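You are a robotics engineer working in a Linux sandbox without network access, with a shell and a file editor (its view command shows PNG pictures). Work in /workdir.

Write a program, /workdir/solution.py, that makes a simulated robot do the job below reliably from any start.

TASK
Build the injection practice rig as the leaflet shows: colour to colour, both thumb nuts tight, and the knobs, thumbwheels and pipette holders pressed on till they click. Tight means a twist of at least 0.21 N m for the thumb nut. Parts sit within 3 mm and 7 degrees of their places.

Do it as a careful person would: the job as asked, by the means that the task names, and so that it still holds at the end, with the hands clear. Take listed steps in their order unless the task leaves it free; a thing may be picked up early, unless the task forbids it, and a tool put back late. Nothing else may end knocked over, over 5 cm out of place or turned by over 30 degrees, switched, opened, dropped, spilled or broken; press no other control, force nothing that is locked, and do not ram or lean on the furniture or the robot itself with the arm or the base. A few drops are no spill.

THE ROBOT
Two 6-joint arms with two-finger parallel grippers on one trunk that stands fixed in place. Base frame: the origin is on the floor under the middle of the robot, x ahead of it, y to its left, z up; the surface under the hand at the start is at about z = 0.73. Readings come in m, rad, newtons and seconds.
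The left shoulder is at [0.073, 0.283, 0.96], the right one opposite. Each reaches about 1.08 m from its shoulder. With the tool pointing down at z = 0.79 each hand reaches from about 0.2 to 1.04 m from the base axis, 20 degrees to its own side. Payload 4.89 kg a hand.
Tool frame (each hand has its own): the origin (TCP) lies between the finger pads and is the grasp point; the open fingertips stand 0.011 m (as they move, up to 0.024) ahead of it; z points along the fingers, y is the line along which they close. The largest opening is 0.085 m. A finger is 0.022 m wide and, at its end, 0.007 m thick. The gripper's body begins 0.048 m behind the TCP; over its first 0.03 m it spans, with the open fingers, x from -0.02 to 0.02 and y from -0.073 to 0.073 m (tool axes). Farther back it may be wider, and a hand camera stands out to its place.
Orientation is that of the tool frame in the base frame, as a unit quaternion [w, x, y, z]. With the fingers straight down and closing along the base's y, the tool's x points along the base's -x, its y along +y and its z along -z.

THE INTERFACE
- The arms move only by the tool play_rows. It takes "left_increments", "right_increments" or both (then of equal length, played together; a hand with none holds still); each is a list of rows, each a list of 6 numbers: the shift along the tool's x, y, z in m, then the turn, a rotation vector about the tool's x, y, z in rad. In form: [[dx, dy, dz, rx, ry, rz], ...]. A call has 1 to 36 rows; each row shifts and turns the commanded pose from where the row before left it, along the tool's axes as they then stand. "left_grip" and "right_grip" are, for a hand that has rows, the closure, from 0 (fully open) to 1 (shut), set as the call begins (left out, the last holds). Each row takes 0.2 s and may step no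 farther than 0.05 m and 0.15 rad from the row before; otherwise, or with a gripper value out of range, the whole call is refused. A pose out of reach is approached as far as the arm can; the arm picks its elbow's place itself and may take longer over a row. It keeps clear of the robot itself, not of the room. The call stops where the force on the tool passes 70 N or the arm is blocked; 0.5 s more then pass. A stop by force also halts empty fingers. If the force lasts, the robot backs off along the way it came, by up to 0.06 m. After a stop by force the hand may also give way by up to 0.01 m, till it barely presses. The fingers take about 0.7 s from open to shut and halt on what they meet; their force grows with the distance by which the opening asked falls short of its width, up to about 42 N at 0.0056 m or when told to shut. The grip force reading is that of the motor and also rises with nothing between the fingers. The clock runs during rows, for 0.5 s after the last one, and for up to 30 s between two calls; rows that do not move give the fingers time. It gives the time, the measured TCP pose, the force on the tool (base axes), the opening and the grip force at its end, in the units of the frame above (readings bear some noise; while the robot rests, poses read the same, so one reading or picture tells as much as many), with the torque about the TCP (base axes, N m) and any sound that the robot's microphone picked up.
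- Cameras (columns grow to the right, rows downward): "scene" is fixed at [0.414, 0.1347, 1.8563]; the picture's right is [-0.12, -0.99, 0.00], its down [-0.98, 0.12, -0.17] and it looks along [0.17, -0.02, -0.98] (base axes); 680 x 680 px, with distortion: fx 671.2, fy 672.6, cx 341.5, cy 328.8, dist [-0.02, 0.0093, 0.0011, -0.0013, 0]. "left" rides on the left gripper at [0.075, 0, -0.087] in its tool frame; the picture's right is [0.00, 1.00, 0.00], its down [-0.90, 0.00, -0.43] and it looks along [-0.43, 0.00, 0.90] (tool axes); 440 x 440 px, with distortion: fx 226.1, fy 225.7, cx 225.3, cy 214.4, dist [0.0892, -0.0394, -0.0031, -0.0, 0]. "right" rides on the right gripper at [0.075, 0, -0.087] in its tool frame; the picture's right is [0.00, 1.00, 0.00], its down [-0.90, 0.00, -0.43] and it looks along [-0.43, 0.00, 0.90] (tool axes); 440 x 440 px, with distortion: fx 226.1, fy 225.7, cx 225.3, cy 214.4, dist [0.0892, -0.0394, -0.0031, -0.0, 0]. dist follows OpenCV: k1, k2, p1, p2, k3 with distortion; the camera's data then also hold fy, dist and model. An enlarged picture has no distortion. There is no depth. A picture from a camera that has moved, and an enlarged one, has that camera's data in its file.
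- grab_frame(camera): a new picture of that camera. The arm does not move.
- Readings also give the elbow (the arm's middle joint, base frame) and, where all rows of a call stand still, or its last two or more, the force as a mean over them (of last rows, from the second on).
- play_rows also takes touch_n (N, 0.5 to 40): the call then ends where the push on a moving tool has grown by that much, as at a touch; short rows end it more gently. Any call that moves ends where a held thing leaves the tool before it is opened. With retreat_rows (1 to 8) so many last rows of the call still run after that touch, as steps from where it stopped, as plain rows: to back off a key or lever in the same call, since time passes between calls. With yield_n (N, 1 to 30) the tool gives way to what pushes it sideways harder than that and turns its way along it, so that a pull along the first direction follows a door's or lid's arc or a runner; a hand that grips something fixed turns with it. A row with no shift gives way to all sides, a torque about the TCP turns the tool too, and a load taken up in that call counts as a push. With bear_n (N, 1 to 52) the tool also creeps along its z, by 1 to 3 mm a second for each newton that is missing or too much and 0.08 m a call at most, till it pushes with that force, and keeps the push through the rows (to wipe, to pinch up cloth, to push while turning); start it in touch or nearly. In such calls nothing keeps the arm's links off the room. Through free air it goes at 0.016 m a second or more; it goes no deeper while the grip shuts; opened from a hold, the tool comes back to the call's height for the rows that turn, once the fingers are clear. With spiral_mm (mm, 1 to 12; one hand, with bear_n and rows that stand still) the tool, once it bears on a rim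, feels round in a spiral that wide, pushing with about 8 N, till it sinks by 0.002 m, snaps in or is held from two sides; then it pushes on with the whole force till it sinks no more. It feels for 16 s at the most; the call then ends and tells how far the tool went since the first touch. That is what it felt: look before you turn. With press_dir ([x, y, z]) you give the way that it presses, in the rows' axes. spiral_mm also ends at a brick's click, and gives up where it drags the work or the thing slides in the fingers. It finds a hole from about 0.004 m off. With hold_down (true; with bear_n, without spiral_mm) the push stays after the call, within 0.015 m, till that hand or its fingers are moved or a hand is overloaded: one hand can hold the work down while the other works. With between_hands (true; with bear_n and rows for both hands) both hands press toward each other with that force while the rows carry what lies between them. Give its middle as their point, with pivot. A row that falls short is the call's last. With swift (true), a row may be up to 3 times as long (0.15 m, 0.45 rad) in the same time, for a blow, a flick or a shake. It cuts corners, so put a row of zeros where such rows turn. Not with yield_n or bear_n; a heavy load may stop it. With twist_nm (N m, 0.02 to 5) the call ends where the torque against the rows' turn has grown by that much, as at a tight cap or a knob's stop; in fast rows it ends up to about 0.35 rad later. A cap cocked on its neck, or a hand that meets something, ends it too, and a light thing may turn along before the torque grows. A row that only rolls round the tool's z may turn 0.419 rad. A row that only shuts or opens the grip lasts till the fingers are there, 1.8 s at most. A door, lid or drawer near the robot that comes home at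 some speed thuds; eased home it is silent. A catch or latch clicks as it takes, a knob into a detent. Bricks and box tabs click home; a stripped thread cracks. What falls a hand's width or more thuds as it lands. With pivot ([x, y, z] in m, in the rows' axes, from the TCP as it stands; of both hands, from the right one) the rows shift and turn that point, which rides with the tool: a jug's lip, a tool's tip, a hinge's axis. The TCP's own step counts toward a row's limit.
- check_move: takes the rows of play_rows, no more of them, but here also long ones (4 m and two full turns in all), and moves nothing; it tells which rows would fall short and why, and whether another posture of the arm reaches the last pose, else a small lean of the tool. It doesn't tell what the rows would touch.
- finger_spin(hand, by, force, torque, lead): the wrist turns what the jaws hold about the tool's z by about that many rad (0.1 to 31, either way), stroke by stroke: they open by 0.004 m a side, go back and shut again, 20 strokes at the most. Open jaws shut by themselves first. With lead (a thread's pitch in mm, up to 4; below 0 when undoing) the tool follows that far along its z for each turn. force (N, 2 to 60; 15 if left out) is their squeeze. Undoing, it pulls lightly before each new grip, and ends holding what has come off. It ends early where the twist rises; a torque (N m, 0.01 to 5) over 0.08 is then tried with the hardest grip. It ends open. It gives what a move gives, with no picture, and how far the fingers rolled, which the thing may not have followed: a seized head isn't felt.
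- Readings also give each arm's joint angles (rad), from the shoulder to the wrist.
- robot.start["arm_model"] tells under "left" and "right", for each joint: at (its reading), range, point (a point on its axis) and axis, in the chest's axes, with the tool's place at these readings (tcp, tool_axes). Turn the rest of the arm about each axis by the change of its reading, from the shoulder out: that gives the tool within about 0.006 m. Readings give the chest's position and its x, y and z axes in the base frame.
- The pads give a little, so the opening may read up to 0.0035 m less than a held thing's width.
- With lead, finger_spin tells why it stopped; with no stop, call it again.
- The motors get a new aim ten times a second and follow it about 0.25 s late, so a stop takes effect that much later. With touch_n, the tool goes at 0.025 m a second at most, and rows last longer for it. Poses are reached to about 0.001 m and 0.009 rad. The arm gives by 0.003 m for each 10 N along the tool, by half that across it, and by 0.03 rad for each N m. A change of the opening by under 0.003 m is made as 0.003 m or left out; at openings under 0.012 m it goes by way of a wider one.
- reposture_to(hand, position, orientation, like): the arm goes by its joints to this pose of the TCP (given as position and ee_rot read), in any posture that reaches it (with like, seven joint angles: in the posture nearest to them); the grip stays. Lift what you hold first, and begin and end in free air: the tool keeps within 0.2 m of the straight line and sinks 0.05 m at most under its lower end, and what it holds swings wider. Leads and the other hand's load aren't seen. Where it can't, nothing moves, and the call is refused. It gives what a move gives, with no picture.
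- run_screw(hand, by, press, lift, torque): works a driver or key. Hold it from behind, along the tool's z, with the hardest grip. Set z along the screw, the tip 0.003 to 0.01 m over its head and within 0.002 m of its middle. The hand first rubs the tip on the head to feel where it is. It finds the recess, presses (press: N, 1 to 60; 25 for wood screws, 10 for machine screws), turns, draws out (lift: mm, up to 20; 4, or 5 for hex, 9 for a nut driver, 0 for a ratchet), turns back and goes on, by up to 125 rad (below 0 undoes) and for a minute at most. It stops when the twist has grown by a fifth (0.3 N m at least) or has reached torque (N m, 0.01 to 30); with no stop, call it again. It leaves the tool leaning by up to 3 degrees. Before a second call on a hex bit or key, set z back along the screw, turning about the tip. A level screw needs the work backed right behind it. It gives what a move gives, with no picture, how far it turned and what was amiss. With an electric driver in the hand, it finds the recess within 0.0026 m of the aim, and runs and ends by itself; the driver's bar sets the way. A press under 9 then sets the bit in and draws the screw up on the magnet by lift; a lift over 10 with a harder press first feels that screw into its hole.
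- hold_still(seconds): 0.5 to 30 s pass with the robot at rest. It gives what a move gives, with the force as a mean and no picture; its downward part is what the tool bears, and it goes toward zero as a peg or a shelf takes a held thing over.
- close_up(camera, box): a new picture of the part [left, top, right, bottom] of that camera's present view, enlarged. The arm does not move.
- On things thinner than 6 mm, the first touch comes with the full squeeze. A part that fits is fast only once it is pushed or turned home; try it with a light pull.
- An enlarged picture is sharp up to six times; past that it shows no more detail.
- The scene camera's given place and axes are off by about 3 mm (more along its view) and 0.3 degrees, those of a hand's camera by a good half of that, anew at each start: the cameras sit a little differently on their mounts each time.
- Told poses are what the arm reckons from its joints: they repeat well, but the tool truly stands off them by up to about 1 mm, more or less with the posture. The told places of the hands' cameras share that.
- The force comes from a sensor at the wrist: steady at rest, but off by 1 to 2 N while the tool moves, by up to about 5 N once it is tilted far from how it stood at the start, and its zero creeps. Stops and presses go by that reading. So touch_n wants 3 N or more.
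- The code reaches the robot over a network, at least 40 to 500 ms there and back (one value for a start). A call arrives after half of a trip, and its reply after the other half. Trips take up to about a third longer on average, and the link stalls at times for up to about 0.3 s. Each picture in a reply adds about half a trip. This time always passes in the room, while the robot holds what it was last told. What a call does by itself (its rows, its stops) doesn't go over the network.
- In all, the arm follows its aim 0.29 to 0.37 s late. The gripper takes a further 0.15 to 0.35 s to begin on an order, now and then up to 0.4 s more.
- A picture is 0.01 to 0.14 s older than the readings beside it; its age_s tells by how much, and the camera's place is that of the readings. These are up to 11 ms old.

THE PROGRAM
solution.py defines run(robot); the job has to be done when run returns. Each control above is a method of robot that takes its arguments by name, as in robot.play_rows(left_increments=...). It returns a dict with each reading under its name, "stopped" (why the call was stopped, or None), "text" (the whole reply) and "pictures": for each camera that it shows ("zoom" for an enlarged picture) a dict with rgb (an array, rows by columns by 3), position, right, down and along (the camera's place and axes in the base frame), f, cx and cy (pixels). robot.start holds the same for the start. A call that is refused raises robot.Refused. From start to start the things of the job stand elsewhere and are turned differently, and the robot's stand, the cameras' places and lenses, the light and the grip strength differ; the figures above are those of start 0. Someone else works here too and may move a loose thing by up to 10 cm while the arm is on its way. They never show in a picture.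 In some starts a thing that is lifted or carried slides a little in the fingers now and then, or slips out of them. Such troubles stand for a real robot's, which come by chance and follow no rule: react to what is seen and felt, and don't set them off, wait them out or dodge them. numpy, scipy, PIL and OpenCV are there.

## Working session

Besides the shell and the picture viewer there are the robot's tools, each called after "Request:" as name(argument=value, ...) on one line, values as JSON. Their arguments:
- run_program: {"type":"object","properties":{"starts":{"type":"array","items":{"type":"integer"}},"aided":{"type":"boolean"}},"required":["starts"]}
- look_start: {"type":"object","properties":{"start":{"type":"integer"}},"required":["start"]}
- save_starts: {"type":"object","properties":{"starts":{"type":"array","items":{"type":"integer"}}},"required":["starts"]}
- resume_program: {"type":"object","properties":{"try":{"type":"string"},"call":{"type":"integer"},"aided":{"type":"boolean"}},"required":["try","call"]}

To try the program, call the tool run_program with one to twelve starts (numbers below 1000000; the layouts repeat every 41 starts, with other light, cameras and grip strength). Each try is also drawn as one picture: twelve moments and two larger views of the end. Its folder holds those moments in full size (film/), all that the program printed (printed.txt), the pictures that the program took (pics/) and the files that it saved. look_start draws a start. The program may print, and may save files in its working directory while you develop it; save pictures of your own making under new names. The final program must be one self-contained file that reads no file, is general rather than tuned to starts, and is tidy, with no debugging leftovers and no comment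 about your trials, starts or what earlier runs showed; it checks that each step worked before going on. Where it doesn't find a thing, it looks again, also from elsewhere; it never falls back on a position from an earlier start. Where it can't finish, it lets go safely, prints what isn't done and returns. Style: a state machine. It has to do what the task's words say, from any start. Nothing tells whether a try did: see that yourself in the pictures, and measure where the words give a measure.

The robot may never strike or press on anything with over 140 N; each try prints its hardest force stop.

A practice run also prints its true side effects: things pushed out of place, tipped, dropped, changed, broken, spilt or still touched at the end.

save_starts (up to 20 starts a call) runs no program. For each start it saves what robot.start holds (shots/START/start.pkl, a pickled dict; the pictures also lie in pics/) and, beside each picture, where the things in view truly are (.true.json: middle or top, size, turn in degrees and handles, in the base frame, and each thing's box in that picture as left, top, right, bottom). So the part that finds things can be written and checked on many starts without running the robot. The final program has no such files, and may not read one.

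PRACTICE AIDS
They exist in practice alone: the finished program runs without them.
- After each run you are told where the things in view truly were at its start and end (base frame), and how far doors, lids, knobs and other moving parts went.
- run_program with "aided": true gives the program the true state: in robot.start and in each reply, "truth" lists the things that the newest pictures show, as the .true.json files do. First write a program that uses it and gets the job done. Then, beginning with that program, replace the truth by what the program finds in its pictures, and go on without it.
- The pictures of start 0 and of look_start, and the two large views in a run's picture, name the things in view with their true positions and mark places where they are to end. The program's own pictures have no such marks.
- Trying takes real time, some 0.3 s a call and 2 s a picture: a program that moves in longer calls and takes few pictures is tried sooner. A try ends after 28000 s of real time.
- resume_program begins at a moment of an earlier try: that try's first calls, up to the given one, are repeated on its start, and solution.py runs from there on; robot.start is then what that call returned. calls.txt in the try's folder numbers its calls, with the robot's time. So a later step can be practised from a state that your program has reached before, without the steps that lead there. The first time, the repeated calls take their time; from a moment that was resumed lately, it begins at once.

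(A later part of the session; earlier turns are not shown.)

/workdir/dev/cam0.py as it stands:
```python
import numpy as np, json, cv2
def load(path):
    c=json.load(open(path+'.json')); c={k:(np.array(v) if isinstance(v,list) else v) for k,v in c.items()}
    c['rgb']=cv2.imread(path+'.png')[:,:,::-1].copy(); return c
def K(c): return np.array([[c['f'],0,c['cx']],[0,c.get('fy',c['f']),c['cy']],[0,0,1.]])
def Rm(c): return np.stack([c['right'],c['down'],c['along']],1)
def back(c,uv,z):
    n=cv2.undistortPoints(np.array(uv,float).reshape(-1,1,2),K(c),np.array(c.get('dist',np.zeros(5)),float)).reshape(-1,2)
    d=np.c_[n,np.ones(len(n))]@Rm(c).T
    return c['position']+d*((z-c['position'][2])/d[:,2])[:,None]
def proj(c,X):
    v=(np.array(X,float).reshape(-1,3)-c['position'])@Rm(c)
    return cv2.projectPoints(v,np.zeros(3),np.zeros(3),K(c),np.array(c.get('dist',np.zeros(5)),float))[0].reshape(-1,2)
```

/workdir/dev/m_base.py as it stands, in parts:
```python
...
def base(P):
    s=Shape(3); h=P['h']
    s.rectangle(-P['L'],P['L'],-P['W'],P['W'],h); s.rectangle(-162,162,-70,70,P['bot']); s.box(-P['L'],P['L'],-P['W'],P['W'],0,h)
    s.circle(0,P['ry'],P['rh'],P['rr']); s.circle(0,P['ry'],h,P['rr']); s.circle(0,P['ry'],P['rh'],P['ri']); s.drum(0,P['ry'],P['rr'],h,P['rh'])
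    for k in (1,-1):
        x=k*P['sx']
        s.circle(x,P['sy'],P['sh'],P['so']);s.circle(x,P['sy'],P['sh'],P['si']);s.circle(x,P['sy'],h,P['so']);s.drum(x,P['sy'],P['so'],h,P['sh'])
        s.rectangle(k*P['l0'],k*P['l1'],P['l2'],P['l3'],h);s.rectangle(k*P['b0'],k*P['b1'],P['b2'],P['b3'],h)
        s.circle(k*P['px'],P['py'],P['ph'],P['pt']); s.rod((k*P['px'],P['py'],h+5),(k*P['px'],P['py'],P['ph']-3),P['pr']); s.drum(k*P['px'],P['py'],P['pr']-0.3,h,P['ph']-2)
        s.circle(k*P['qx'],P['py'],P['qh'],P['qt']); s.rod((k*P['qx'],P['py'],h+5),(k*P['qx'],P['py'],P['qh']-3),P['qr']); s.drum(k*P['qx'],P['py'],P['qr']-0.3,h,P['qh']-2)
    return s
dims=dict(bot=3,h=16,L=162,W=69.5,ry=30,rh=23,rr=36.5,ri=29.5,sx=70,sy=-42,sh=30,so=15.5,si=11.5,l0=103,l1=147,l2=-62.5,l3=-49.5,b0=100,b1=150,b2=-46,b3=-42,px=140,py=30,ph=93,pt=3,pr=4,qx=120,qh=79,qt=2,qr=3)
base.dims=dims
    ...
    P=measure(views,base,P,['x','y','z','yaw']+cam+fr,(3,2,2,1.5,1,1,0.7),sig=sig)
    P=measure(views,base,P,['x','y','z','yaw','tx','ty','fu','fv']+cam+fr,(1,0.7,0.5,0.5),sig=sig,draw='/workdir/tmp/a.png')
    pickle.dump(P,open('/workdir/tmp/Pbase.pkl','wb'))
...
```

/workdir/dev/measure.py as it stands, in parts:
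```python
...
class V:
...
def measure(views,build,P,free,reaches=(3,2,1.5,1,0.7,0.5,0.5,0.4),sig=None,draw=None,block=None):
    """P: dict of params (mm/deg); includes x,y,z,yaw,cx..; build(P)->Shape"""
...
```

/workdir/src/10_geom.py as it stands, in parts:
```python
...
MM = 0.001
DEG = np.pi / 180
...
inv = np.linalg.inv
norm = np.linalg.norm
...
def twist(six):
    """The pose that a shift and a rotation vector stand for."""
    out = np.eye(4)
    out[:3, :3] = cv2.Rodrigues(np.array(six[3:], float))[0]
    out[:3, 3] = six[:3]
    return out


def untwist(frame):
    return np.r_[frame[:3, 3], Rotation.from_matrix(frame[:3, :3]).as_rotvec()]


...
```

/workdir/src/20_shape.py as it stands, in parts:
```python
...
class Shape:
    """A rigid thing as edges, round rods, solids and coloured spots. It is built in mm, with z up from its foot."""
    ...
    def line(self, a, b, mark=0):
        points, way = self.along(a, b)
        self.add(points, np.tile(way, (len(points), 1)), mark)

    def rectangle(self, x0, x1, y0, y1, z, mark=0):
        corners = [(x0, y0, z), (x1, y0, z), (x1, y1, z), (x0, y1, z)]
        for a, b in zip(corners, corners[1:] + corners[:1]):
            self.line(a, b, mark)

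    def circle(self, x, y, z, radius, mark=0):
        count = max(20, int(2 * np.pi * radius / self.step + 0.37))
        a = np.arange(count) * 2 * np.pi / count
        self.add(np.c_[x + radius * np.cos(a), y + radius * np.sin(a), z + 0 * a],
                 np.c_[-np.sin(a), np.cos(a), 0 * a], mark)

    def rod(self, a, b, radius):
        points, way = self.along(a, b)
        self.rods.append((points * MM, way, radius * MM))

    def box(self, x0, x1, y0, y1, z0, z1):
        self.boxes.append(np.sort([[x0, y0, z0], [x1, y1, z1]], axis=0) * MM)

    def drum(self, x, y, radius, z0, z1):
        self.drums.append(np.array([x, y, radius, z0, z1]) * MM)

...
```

View /workdir/tmp/a.png

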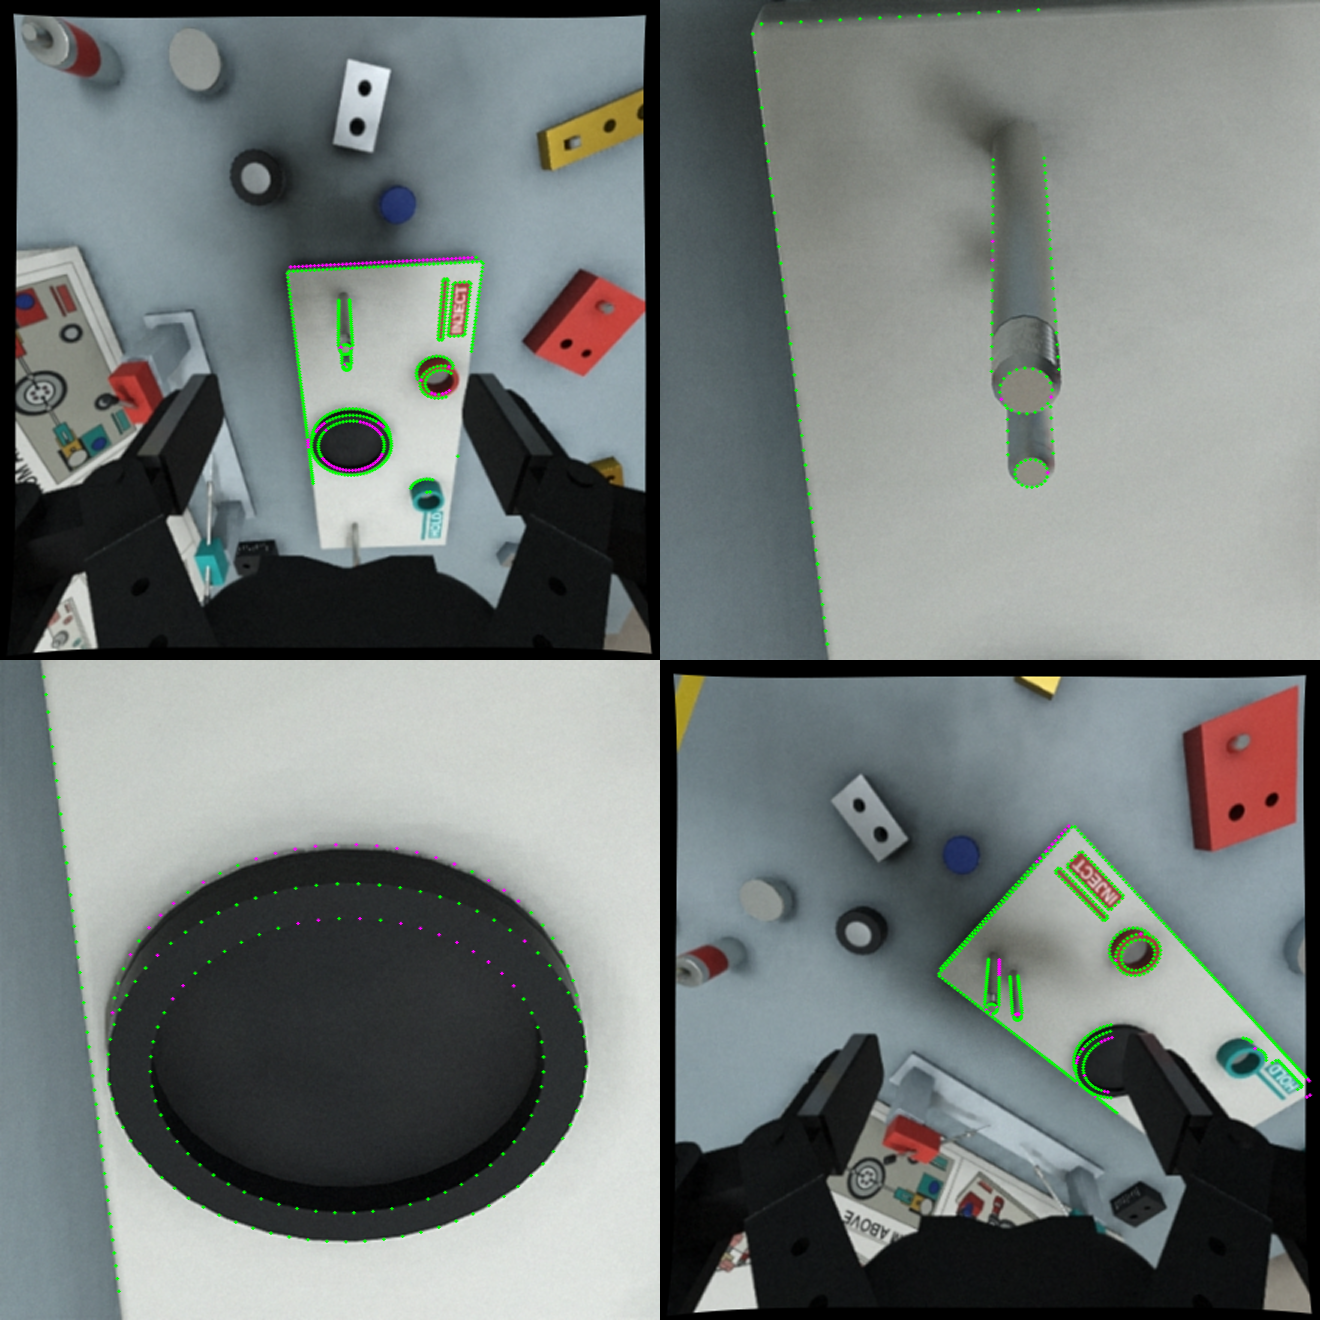

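```bash
cd /workdir/dev; sed -i "s/h=16,/h=15,lh=15.2,rb=36,/; s/ry=30,rh=23,rr=36.5/ry=30,rh=23,rr=36/; s/sh=30,/sh=29,/; s/P\['l3'\],h)/P['l3'],P['lh'])/; s/P\['b3'\],h)/P['b3'],P['lh'])/; s/s.circle(0,P\['ry'\],h,P\['rr'\])/s.circle(0,P['ry'],h,P['rb'])/; s/'tx','ty','fu','fv'/'fu','fv'/" m_base.py; python3 m_base.py | tail -1
cat > m_parts.py <<'E'
from measure import *
L=pickle.load(open('/workdir/runs/005_start5/log.pkl','rb'))
PB=pickle.load(open('/workdir/tmp/Pbase.pkl','rb')); CAM={k:v for k,v in PB.items() if k.startswith('rc')}
def block(s,P,x0,x1,y0,y1,h):
    s.rectangle(x0,x1,y0,y1,h); s.rectangle(x0,x1,y0,y1,0); s.box(x0,x1,y0,y1,0,h)
    for x in (x0,x1):
        for y in (y0,y1): s.line((x,y,1),(x,y,h-1))
def holed(P):
    s=Shape(1.5); block(s,P,-P['a'],P['a'],-P['b'],P['b'],P['h'])
    s.circle(P['x1'],P['y1'],P['h'],P['r1']); s.circle(P['x2'],P['y1'],P['h'],P['r2'])
    if 'ux' in P:
        s.circle(P['ux'],P['uy'],P['uh'],P['ut']); s.rod((P['ux'],P['uy'],P['h']),(P['ux'],P['uy'],P['uh']-2),P['ur']); s.drum(P['ux'],P['uy'],P['ur']-0.2,0,P['uh']-1.5)
    if 'gx' in P:
        s.rectangle(P['gx']-P['gt'],P['gx']+P['gt'],-P['gt'],P['gt'],P['gh']); s.rectangle(P['gx']-P['gr'],P['gx']+P['gr'],-P['gr'],P['gr'],P['gm']); s.box(P['gx']-P['gr'],P['gx']+P['gr'],-P['gr'],P['gr'],0,P['gm'])
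    return s
def rnd(P):
    s=Shape(1.5); s.circle(0,0,P['h'],P['rt']); s.circle(0,0,P['z0'],P['r']); s.rod((0,0,2),(0,0,P['h']-2),P['r']); s.drum(0,0,P['r'],P['z0'],P['h']-1)
    if 'r2' in P: s.circle(0,0,P['h2'],P['r2'])
    if 'r3' in P: s.circle(0,0,P['h3'],P['r3'])
    if 'b0' in P: s.circle(0,0,P['b0'],P['r']);s.circle(0,0,P['b1'],P['r']); s.drum(0,0,P['r2'],0,P['h2']-.5)
    return s
def dish(P):
    s=Shape(1.5); s.circle(0,0,P['h'],P['rt']); s.circle(0,0,P['h'],P['r2']); 
    for k in range(6): s.circle(P['br']*np.cos(k*np.pi/3),P['br']*np.sin(k*np.pi/3),P['bz'],P['bs'])
    return s
J=dict(riser=(holed,(609,-35,-101),dict(a=22,b=13,h=14,x1=10,x2=-10,y1=0,r1=4.8,r2=3.8)),
 fine=(holed,(430,-146,41),dict(a=24,b=18,h=18,x1=-10,x2=10,y1=0,r1=4.8,r2=3.8)),
 coarse=(holed,(432,109,-25),dict(a=25,b=35,h=22,x1=10,x2=-10,y1=20,r1=4.8,r2=3.8,ux=10,uy=-18,uh=31,ut=3,ur=4)),
 gold=(holed,(458,-26,23),dict(a=35,b=12,h=12,x1=-22,x2=-2,y1=0,r1=4.8,r2=3.8,gx=23,gh=20,gt=2,gr=3,gm=18)),
 knob=(rnd,(577,22,0),dict(h=18,rt=11.3,r=11.7,z0=0)),nut=(rnd,(699,-57,0),dict(h=16,rt=14,r=14.7,z0=2)),
 wheel=(rnd,(669,5,0),dict(h=15,rt=16,r=16.5,z0=0,r2=9,h2=16)),barrel=(rnd,(763,-59,0),dict(h=45,rt=10.3,r=11,z0=0.5,r2=3,h2=55,b0=22,b1=38)),
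 insert=(rnd,(433,257,0),dict(h=14,rt=29,r=29,z0=0,r2=19.5,h2=14,r3=15,h3=9)),dish=(dish,(779,-117,73),dict(h=12,rt=19,r2=18,br=9,bz=3,bs=2.8)))
ims=[]
for n in sys.argv[1:]:
    f,(x,y,yaw),d=J[n]
    views=[V(l['pic']) for l in L if l['tag'].startswith(n)]
    if n=='insert': views+=[V(L[i]['pic']) for i in (13,45,49,53,57,61)]
    P=dict(x=x,y=y,z=730,yaw=yaw,**d,**CAM); print(n)
    po=['x','y']+(['yaw'] if f!=rnd else [])
    P=measure(views,f,P,po,(4,3,2,2,1.5))
    per=[k+str(i) for i in range(len(views)) for k in ('dx','dy')]
    P=measure(views,f,P,po+['z']+[k for k in d if k!='h' or n=='barrel']+per,(2,2,1.5,1,1,0.7,0.5),sig=dict(dx=0.1,dy=0.1,z=0.5,h2=0.01 if n=='barrel' else 3),draw='/workdir/tmp/a.png')
    im=cv2.imread('/workdir/tmp/a.png'); ims.append(cv2.resize(im[:660,:1980],(990,330)))
if len(ims)%2: ims.append(ims[0]*0)
cv2.imwrite('/workdir/tmp/a.png',np.vstack([np.hstack(ims[i:i+2]) for i in range(0,len(ims),2)]))
E
python3 m_parts.py riser fine coarse gold knob nut wheel barrel insert dish | sed 's/ dx0.*//'
```

```text
rms px 0.48 x=581.50(0.02) y=222.42(0.01) z=730.00(0.00) yaw=-86.95(0.01) fu=-0.21(0.05) fv=0.48(0.06) rcx=-0.47(0.03) rcy=-0.17(0.05) rcz=1.92(0.04) rcrx=0.04(0.01) rcry=-0.18(0.01) rcrz=0.23(0.01) bot=5.04(0.08) lh=16.29(0.04) rb=34.03(3.00) L=161.76(0.01) W=69.80(0.01) ry=29.93(0.01) rh=24.21(0.03) rr=35.86(0.01) ri=29.48(0.01) sx=70.00(0.00) sy=-42.09(0.01) sh=30.08(0.04) so=15.38(0.01) si=11.46(0.01) l0=103.01(0.04) l1=146.96(0.04) l2=-62.63(0.02) l3=-49.73(0.02) b0=100.01(0.05) b1=150.02(0.05) b2=-46.10(0.02) b3=-42.13(0.02) px=140.00(0.00) py=29.92(0.01) ph=93.59(0.05) pt=2.98(0.01) pr=3.93(0.01) qx=120.01(0.01) qh=79.73(0.05) qt=2.07(0.01) qr=2.95(0.01)
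riser
rms px 2.356 x=609.90(0.01) y=-35.06(0.01) yaw=-101.08(0.02)
rms px 0.809 x=609.75(0.05) y=-35.06(0.05) yaw=-101.29(0.03) z=730.58(0.08) a=21.56(0.01) b=12.57(0.01) x1=10.01(0.02) x2=-9.96(0.02) y1=0.01(0.02) r1=3.99(0.01) r2=4.88(0.01)
fine
rms px 2.648 x=429.99(0.01) y=-146.44(0.01) yaw=41.19(0.02)
rms px 0.912 x=429.89(0.05) y=-145.93(0.07) yaw=40.88(0.02) z=730.88(0.11) a=23.86(0.01) b=17.73(0.01) x1=-9.99(0.02) x2=10.04(0.02) y1=-0.09(0.01) r1=4.96(0.01) r2=4.03(0.01)
coarse
rms px 1.81 x=432.24(0.01) y=109.05(0.01) yaw=-25.20(0.01)
rms px 0.465 x=432.32(0.05) y=108.98(0.05) yaw=-25.22(0.01) z=730.51(0.07) a=24.82(0.01) b=34.80(0.01) x1=9.02(0.02) x2=-11.02(0.02) y1=17.02(0.02) r1=4.70(0.01) r2=3.83(0.02) ux=8.97(0.02) uy=-19.02(0.02) uh=31.18(0.03) ut=3.06(0.01) ur=3.92(0.02)
gold
rms px 2.09 x=458.67(0.01) y=-25.43(0.01) yaw=22.63(0.01)
rms px 0.247 x=458.34(0.05) y=-25.45(0.05) yaw=22.61(0.01) z=730.84(0.08) a=34.87(0.02) b=11.93(0.01) x1=-20.98(0.02) x2=-1.01(0.02) y1=0.02(0.01) r1=4.59(0.01) r2=3.69(0.01) gx=22.96(0.02) gh=20.12(0.05) gt=1.85(0.02) gr=3.00(0.01) gm=18.52(0.04)
knob
rms px 2.996 x=579.47(0.02) y=21.09(0.02)
rms px 1.074 x=581.61(0.06) y=20.56(0.06) z=729.91(0.09) rt=11.20(0.02) r=10.87(0.03) z0=0.02(0.10)
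nut
rms px 1.775 x=703.95(0.01) y=-57.45(0.01)
rms px 0.593 x=703.84(0.08) y=-57.67(0.06) z=731.09(0.10) rt=13.99(0.01) r=14.51(0.03) z0=0.62(0.06)
wheel
rms px 2.869 x=668.95(0.01) y=4.62(0.01)
rms px 1.047 x=669.05(0.06) y=4.35(0.05) z=730.63(0.09) rt=15.74(0.02) r=15.73(0.03) z0=-0.08(0.11) r2=10.05(0.02) h2=15.86(0.07)
barrel
rms px 1.838 x=763.94(0.01) y=-59.20(0.01)
rms px 0.756 x=763.79(0.09) y=-59.36(0.08) z=730.72(0.12) h=45.93(0.06) rt=10.14(0.01) r=10.90(0.02) z0=0.01(0.08) r2=3.03(0.02) h2=55.00(0.01) b0=21.63(0.07) b1=35.68(0.17)
insert
rms px 0.955 x=433.49(0.01) y=256.98(0.01)
rms px 0.428 x=433.49(0.08) y=257.04(0.08) z=731.06(0.14) rt=28.95(0.02) r=30.71(0.12) z0=0.90(0.23) r2=19.69(0.02) h2=14.36(0.13) r3=15.00(3.00) h3=9.00(3.00)
dish
rms px 2.35 x=779.70(0.01) y=-116.72(0.01) yaw=72.80(0.06)
rms px 0.897 x=780.01(0.09) y=-116.61(0.08) yaw=72.74(0.06) z=729.81(0.15) rt=18.90(0.02) r2=18.88(0.02) br=9.02(0.01) bz=1.98(0.02) bs=2.95(0.01)
```

View /workdir/tmp/a.png

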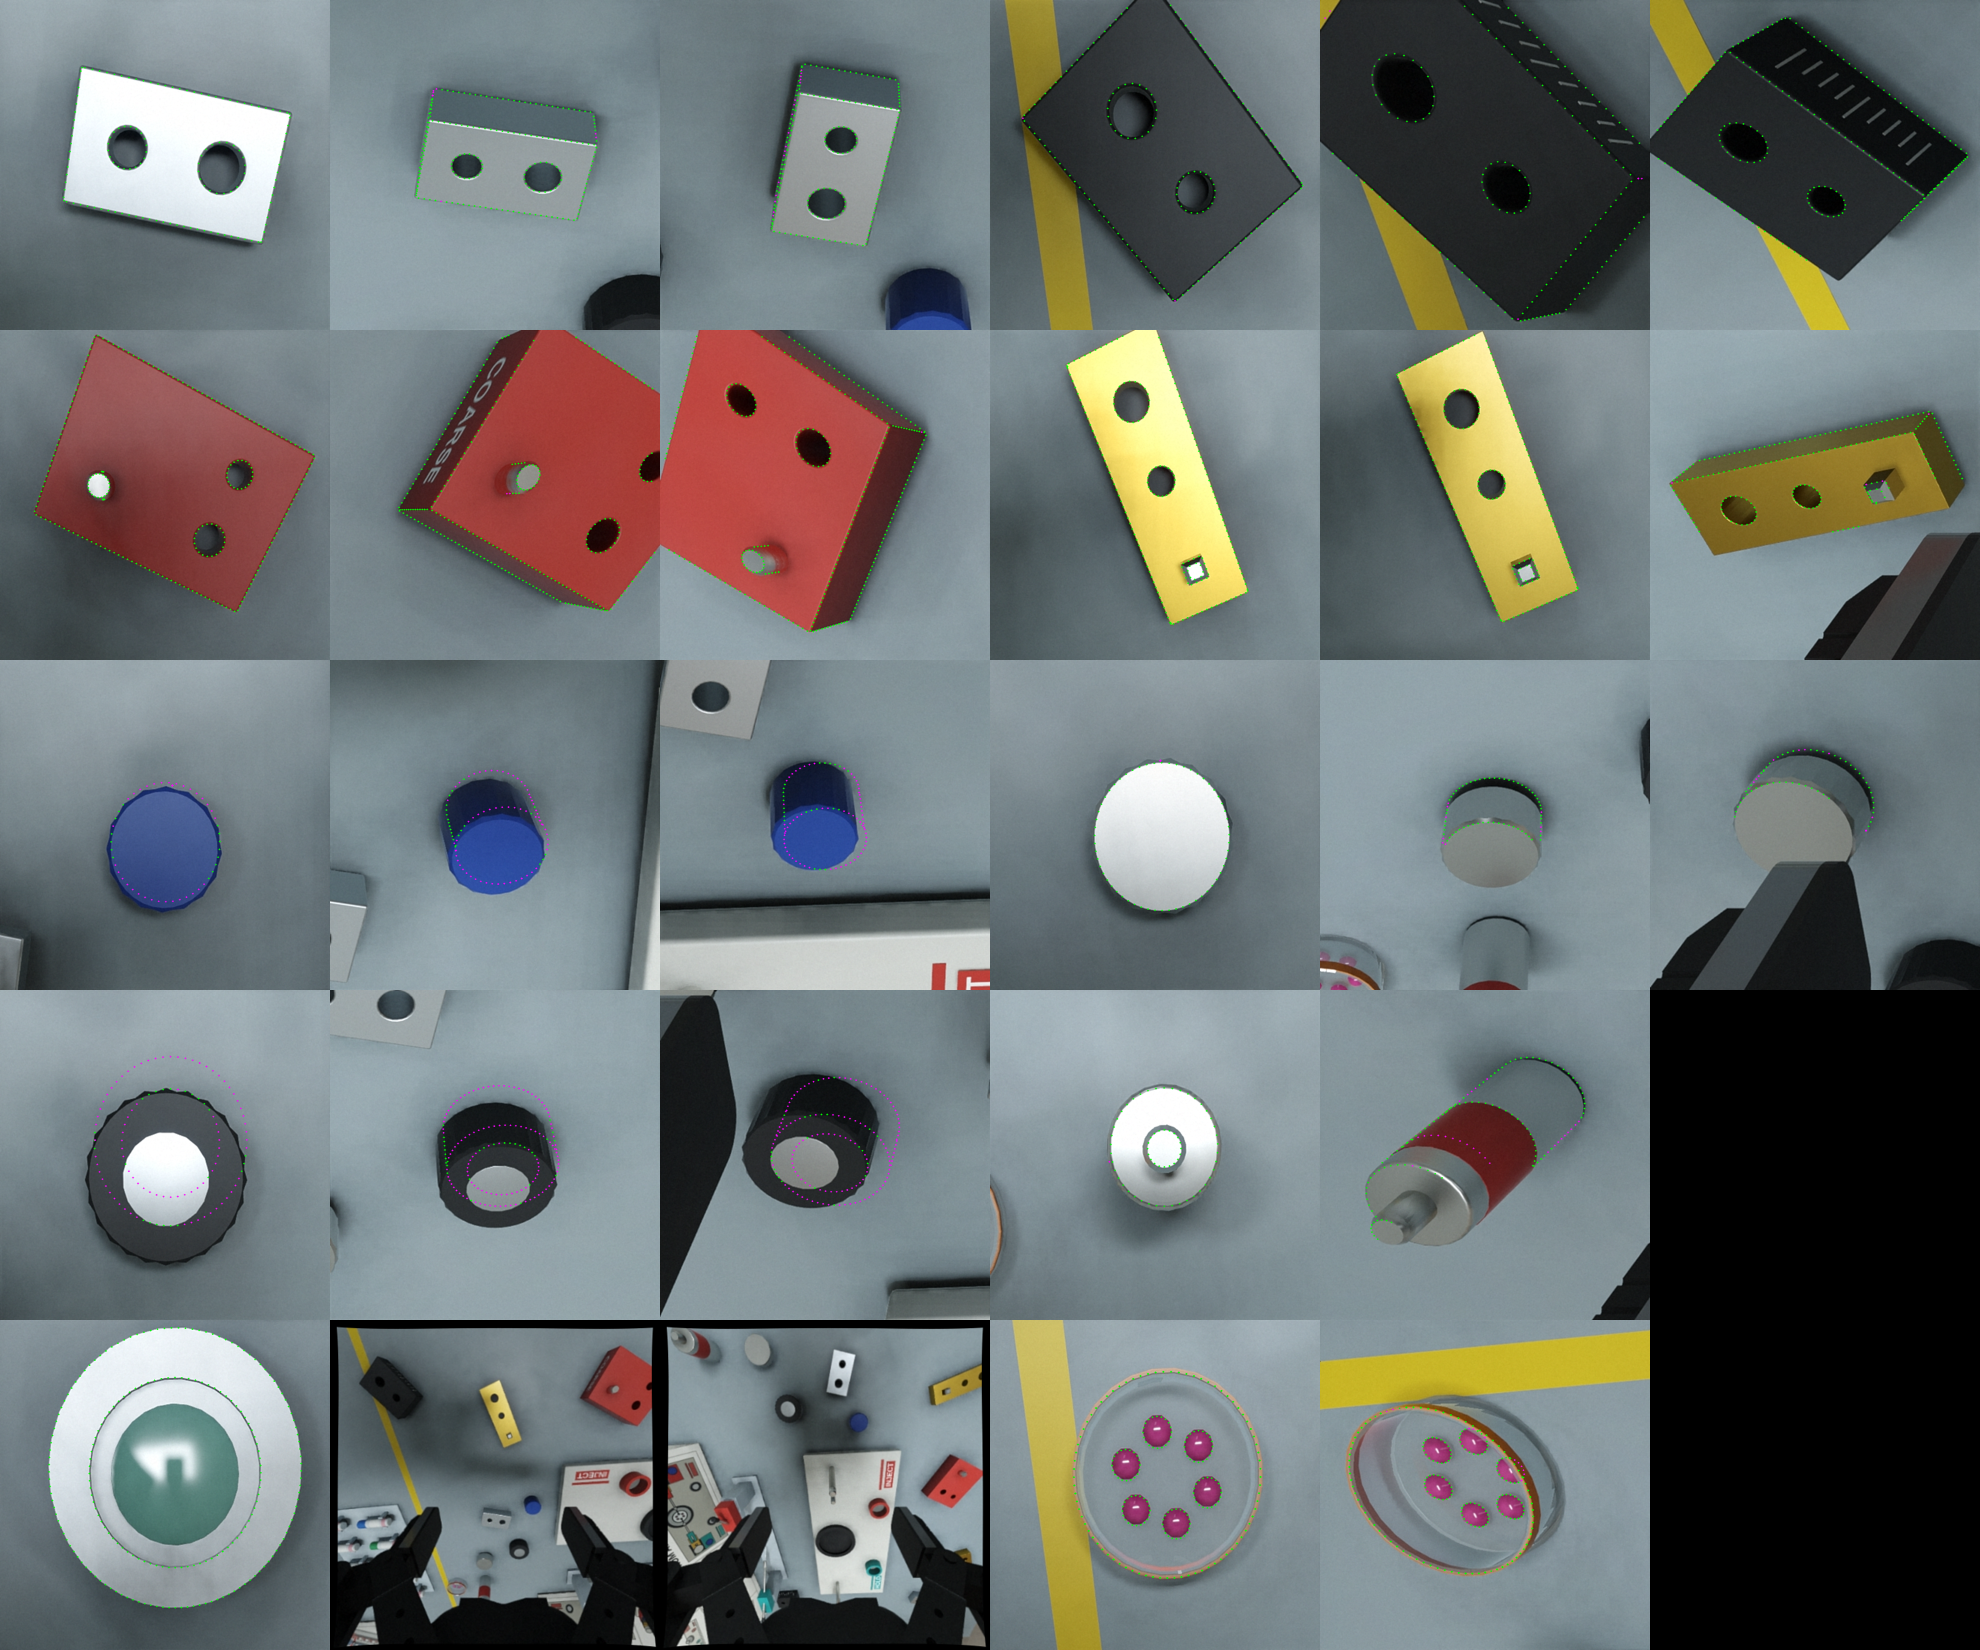

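```bash
cd /workdir/dev; sed -i "s/knob=(rnd,(577,22,0)/knob=(rnd,(583,22,0)/; s/wheel=(rnd,(669,5,0)/wheel=(rnd,(676,4,0)/; s/b0=22,b1=38/b0=22,b1=40/; s/r3=15,h3=9/r3=15,h3=12/; s/^ insert=/ holder=(holder,(754,136,-87),dict(h=80,a=20,b=8,z0=66,tx0=22,tz=101,sl=0.75,cr=3.6,rr=2.5)),\n insert=/" m_parts.py
python3 - <<'E'
s=open('m_parts.py').read()
s=s.replace("J=dict(","""def holder(P):
    s=Shape(1.5); a,b=P['a'],P['b']
    s.rectangle(-a,a,-b,b,P['h']); s.rectangle(-a,a,-b,b,P['z0']); s.box(-a,a,-b,b,P['z0'],P['h'])
    for x in (-a,a):
        for y in (-b,b): s.line((x,y,P['z0']+1),(x,y,P['h']-1))
    return s
J=dict(""").replace("s.drum(0,0,P['r'],P['z0'],P['h']-1)","s.drum(0,0,P['r'],P['z0'],min(P['h']-1,P.get('h3',99)-1))")
open('m_parts.py','w').write(s)
E
python3 m_parts.py knob wheel barrel insert | sed 's/ dx0.*//'
cat > tri.py <<'E'
from measure import *
L=pickle.load(open('/workdir/runs/005_start5/log.pkl','rb'))
PB=pickle.load(open('/workdir/tmp/Pbase.pkl','rb'))
dT=twist(np.array([PB['r'+k]*u for k,u in zip(('cx','cy','cz','crx','cry','crz'),[MM]*3+[DEG]*3)]))
def tri(obs):
    A=0;b=0;rays=[]
    for i,u,v in obs:
        w=V(L[i]['pic']);C=w.told@dT;d=C[:3,:3]@np.r_[(np.array([u,v])-w.c)/w.f,1];d/=norm(d);M=np.eye(3)-np.outer(d,d);A=A+M;b=b+M@C[:3,3];rays.append((M,C[:3,3]))
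    X=np.linalg.solve(A,b);return X*1000-[0,0,730.7],[round(norm(M@(X-c))*1000,2) for M,c in rays]
np.set_printoptions(precision=1,suppress=True)
pts=dict(top_tail_far=[(11,73,300),(41,69,318),(44,161,122)],top_nose_far=[(11,296,275),(41,287,292),(44,181,268)],top_tail_near=[(11,70,204),(41,53,245),(44,247,117)],top_nose_near=[(11,302,178),(41,281,216),(44,259,262)],
 bot_tail_near=[(41,56,183),(44,241,78),(11,53,188)],cap=[(11,116,259),(41,78,360),(44,201,184)],
 tip=[(12,248,209),(42,273,138)],collar=[(12,186,223),(42,186,203)],entry=[(11,213,233),(41,201,270),(44,210,212)],pillar_tail_near=[(11,14,166),(41,47,167),(44,250,68)],pillar_nose_near=[(11,168,163),(41,173,165)])
for k,o in pts.items(): print(k,*tri(o))
E
python3 tri.py
```

```text
knob
rms px 2.167 x=584.04(0.01) y=19.79(0.01)
rms px 0.751 x=584.00(0.05) y=19.80(0.05) z=729.99(0.08) rt=11.74(0.01) r=11.56(0.02) z0=1.00(0.05)
wheel
rms px 2.392 x=675.95(0.01) y=3.61(0.01)
rms px 0.716 x=675.52(0.06) y=3.44(0.05) z=732.16(0.08) rt=16.03(0.01) r=16.82(0.02) z0=-0.65(0.04) r2=8.94(0.01) h2=15.12(0.03)
barrel
rms px 1.796 x=763.85(0.01) y=-59.17(0.01)
rms px 0.742 x=763.80(0.09) y=-59.36(0.08) z=730.72(0.12) h=45.93(0.06) rt=10.15(0.01) r=10.91(0.02) z0=0.02(0.08) r2=3.03(0.02) h2=55.00(0.01) b0=21.63(0.07) b1=39.89(0.07)
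insert
rms px 0.913 x=433.48(0.01) y=256.98(0.01)
rms px 0.411 x=433.48(0.08) y=257.01(0.08) z=731.08(0.14) rt=28.95(0.02) r=30.73(0.12) z0=0.92(0.23) r2=19.69(0.02) h2=14.36(0.13) r3=14.88(0.02) h3=10.94(0.14)
top_tail_far [765.7 114.9  75.8] [np.float64(0.45), np.float64(0.13), np.float64(0.48)]
top_nose_far [762.2 154.1  73.3] [np.float64(0.1), np.float64(0.13), np.float64(0.08)]
top_tail_near [748.9 113.3  76. ] [np.float64(1.58), np.float64(0.36), np.float64(1.34)]
top_nose_near [745.5 152.7  72.6] [np.float64(0.99), np.float64(0.32), np.float64(0.82)]
bot_tail_near [748.6 112.1  60.8] [np.float64(0.45), np.float64(0.35), np.float64(0.27)]
cap [757.  118.8  92.6] [np.float64(0.45), np.float64(0.24), np.float64(0.32)]
tip [748.2 208.   11.6] [np.float64(0.36), np.float64(0.36)]
collar [750.2 182.1  35.9] [np.float64(0.39), np.float64(0.39)]
entry [755.4 138.4  74.4] [np.float64(0.29), np.float64(0.35), np.float64(0.22)]
pillar_tail_near [745.9 108.5  59.8] [np.float64(3.51), np.float64(1.79), np.float64(2.07)]
pillar_nose_near [744.8 133.1  59.6] [np.float64(0.31), np.float64(0.31)]
```

```bash
cd /workdir/dev; cat > m_holder.py <<'E'
from measure import *
L=pickle.load(open('/workdir/runs/005_start5/log.pkl','rb'))
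PB=pickle.load(open('/workdir/tmp/Pbase.pkl','rb')); CAM={k:v for k,v in PB.items() if k.startswith('rc')}
def holder(P):
    s=Shape(1.5); a,b=P['a'],P['b']
    s.rectangle(-a,a,-b,b,P['h']); s.rectangle(-a,a,-b,b,0); s.box(-a,a,-b,b,0,P['h'])
    for x in (-a,a):
        for y in (-b,b): s.line((x,y,1),(x,y,P['h']-1))
    an=P['an']*DEG; d=np.array([np.cos(an),0,-np.sin(an)]); o=np.array([P['ex'],0,P['h']])
    s.rod(o-d*17,o-d*4,P['rr']); s.rod(o-d*26,o-d*20,P['cr']); s.rod(o+d*24,o+d*55,P['rr']); s.rod(o+d*60,o+d*66,P['lr']); s.rod(o+d*72,o+d*90,P['gr'])
    return s
d=dict(a=20,b=9,h=14,an=42,ex=5,rr=2.5,cr=3.6,lr=3,gr=0.8)
views=[V(L[i]['pic']) for i in (11,12,41,42,44)]
P=dict(x=755.5,y=133.5,z=791,yaw=95,**d,**CAM)
po=['x','y','z','yaw','tx','ty']
P=measure(views,holder,P,po,(3,2,2,1.5))
P=measure(views,holder,P,po+list(d),(2,2,1.5,1,1,0.7,0.5),draw='/workdir/tmp/a.png')
E
python3 m_holder.py; cd ..; python3 - <<'E'
import sys; sys.path.insert(0,'/workdir/dev')
from cam0 import *
c=load('/workdir/runs/002_start0/pics/001_zoom')
f=back(c,[[88,479],[609,472]],0.73); print(f,np.linalg.norm(f[1]-f[0]))
ex=(f[1]-f[0])/np.linalg.norm(f[1]-f[0]); ey=np.cross([0,0,1],ex); o=f.mean(0)
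def onplane(uv,x):
    d=back(c,[uv],0)[0]-c['position']; t=(x-(c['position']-o)@ex)/(d@ex); p=c['position']+t*d-o; return np.array([p@ex,p@ey,p[2]])*1000
w=np.linalg.norm(f[1]-f[0])/2
print(onplane([11,109],-w),onplane([656,101],w))
# rack
c=load('/workdir/runs/002_start0/pics/008_zoom')
r=back(c,[[43,438],[612,358],[597,272]],0.733);print(r,np.linalg.norm(r[1]-r[0]),np.linalg.norm(r[2]-r[1]))
h=back(c,[[85,330],[537,268]],0.805);print(h,np.linalg.norm(h[1]-h[0]))
E
```

```text
rms px 2.168 x=755.92(0.01) y=132.98(0.01) z=790.88(0.02) yaw=95.24(0.02) tx=-1.13(0.03) ty=-1.45(0.03)
rms px 0.81 x=755.61(0.01) y=132.29(0.02) z=789.71(0.03) yaw=95.25(0.03) tx=-4.91(0.06) ty=-0.52(0.04) a=19.71(0.01) b=8.79(0.01) h=15.95(0.04) an=37.20(0.07) ex=4.07(0.04) rr=1.92(0.01) cr=2.87(0.02) lr=2.96(0.02) gr=0.11(0.02)
[[ 0.88126671  0.33108428  0.73      ]
 [ 0.83687243 -0.08883497  0.73      ]] 0.4222594252511034
[-211.12971263  153.70575282  258.69852714] [211.12971263 153.50127537 258.71844738]
[[0.76455483 0.29488304 0.733     ]
 [0.77098367 0.04516601 0.733     ]
 [0.81075376 0.04674775 0.733     ]] 0.2497997665523713 0.039801531129083814
[[0.7856337  0.26346495 0.805     ]
 [0.78996893 0.07664423 0.805     ]] 0.18687101078501597
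```

View /workdir/tmp/a.png

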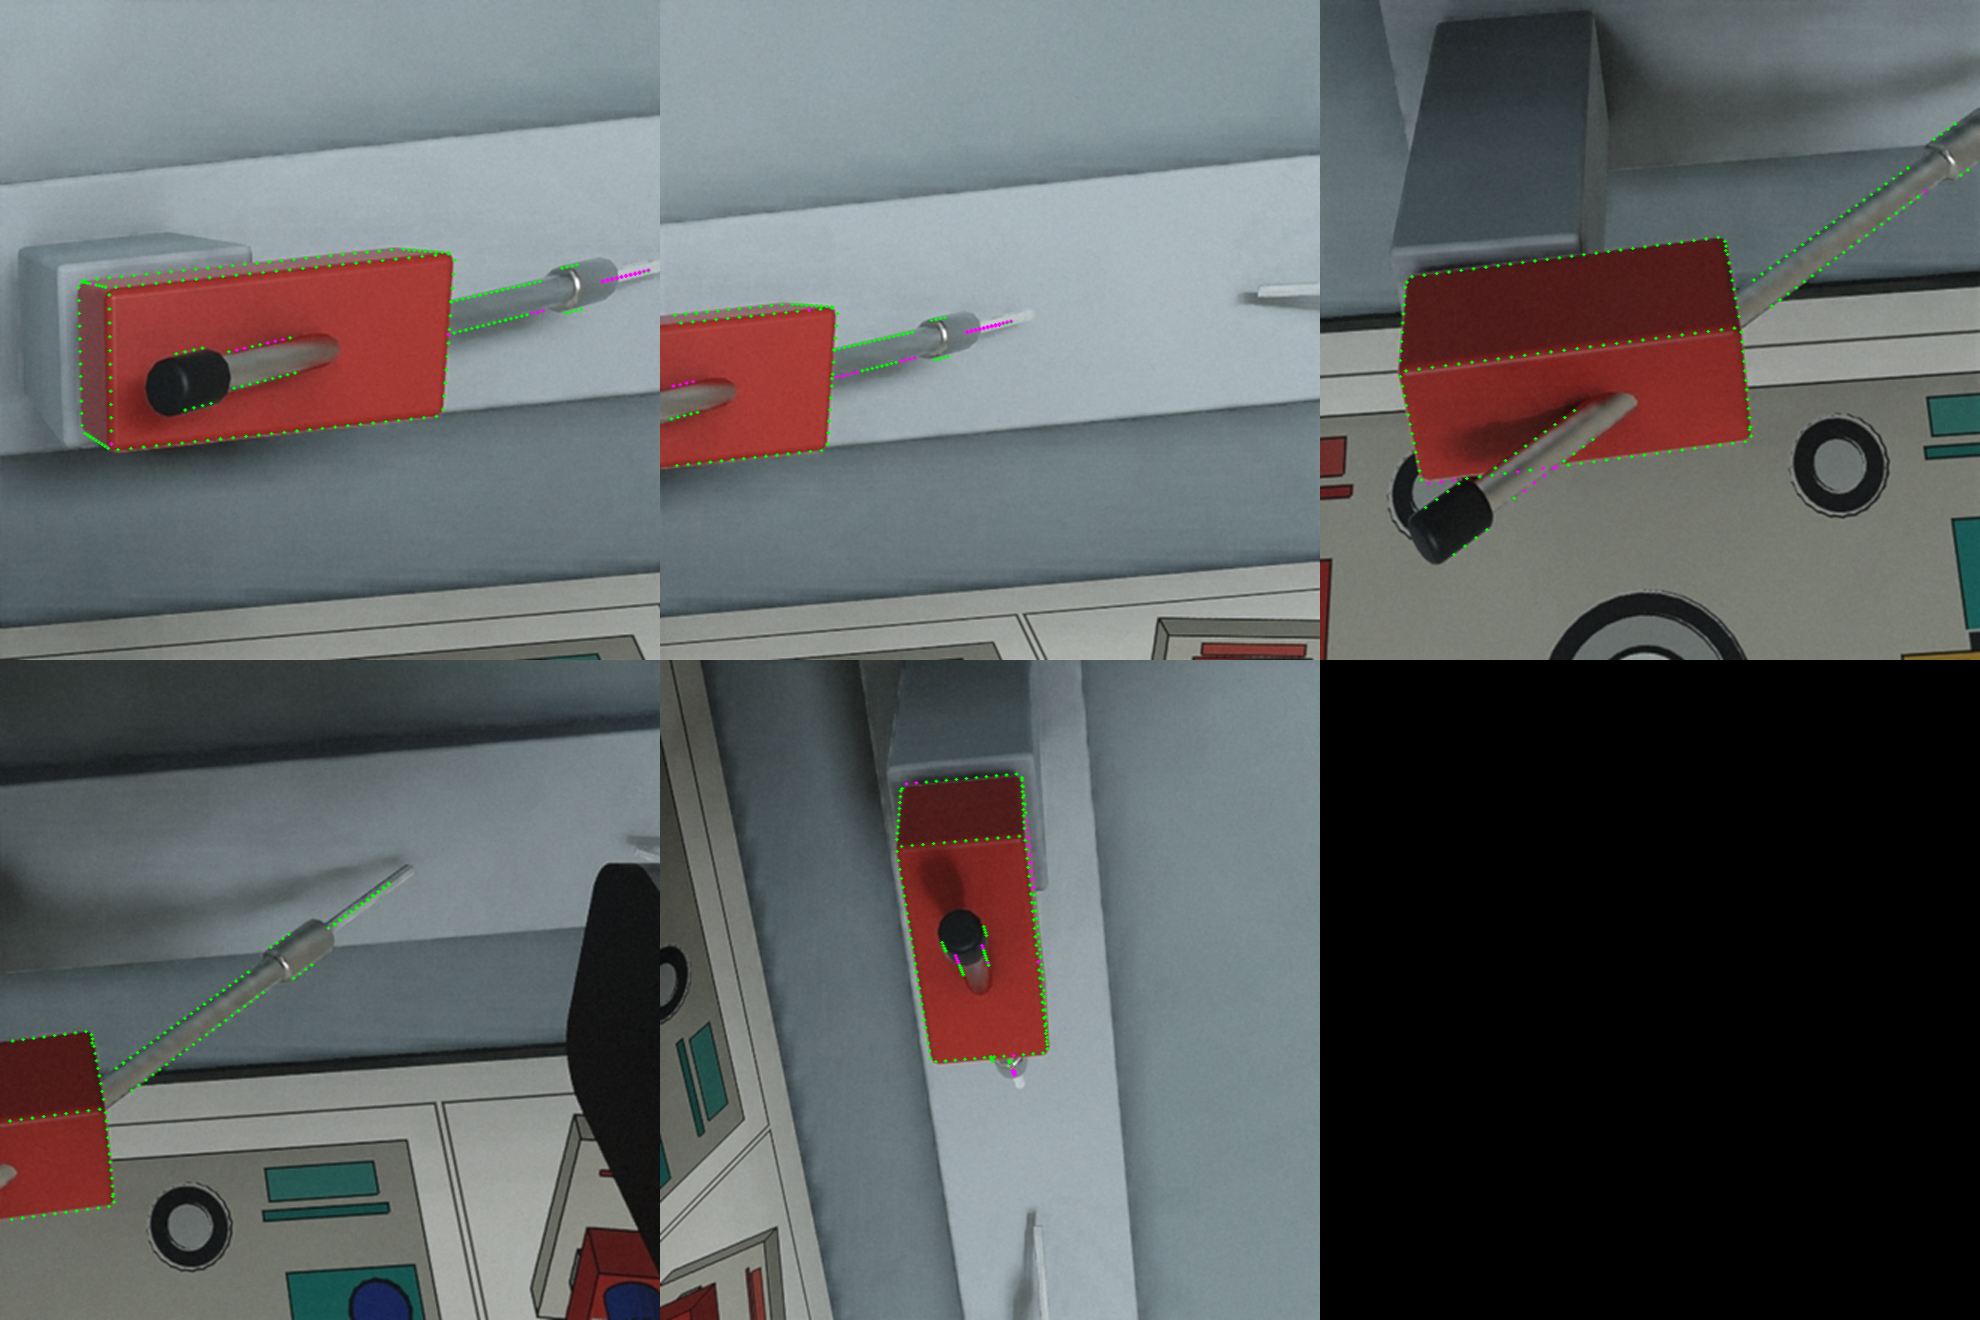

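```bash
cd /workdir; cat src/10_geom.py > solution.py; cat >> solution.py <<'E'
import time
def run(robot):
    h='left'
    def meas(r):
        q=r[h+'_ee_rot'];T=np.eye(4);T[:3,:3]=Rotation.from_quat(q[1:]+q[:1]).as_matrix();T[:3,3]=r[h+'_position'];return T
    cmd=meas(robot.start)
    np.set_printoptions(precision=2,suppress=True)
    def play(rows,tag='',**kw):
        nonlocal cmd
        for r in rows: cmd=cmd@twist(r)
        t=time.time()
        r=robot.play_rows(left_increments=[[float(v) for v in x] for x in rows],**kw)
        e=untwist(inv(cmd)@meas(r))*1000
        print(tag,e,r['t'],r['stopped'],r[h+'_wrist_force'],r[h+'_ft_torque'],round(time.time()-t,2))
        return r
    Z=[0]*6
    rng=np.random.default_rng(0)
    play([[-0.03,-0.03,0.02,0,0,0]]*4,'big nozero'); play([Z],'zero')
    for step in (0.0012,0.002,0.003,0.005,0.01):
        for k in range(3):
            d=rng.normal(size=3)*0.008;d[2]=-step
            play([list(d)+[0,0,rng.normal()*0.05],Z,[0,0,step,0,0,0]],'last %.4f'%step)
    play([Z],'zero')
    for k in range(4):
        d=rng.normal(size=3)*0.015
        play([list(d)+[0,0,rng.normal()*0.05]],'single')
    play([Z],'zero')
    for k in range(4):
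        d=rng.normal(size=3)*0.004
        play([list(d)+[0,0,0],[0,0,0.02*(-1)**k,0,0,0]],'touch',touch_n=5)
    for k in range(4):
        play([[0,0,0,0,0,0.02],[0,0,0,0,0,-0.02]],'roll')
    t=time.time();r=robot.close_up(camera=h,box=[0,0,440,440]);print(r['text'],time.time()-t,{k:v for k,v in r['pictures']['zoom'].items() if k!='rgb'})
    t=time.time();r=robot.close_up(camera=h,box=[0,0,440,250]);print(r['text'],time.time()-t,r['pictures']['zoom']['rgb'].shape)
    try:
        r=robot.close_up(camera=h,box=[-30,-30,200.5,200.5]);print(r['text'],{k:v for k,v in r['pictures']['zoom'].items() if k!='rgb'})
    except Exception as e: print(e)
    for g in (0.2,0.4,0.6,0.8,1.0,0.5):
        r=play([Z],'grip %.1f'%g,left_grip=g); print(r['left_width'],r['left_gripper_force'])
        robot.close_up(camera=h,box=[0,0,440,440])
E
```

```text
(no output)
```

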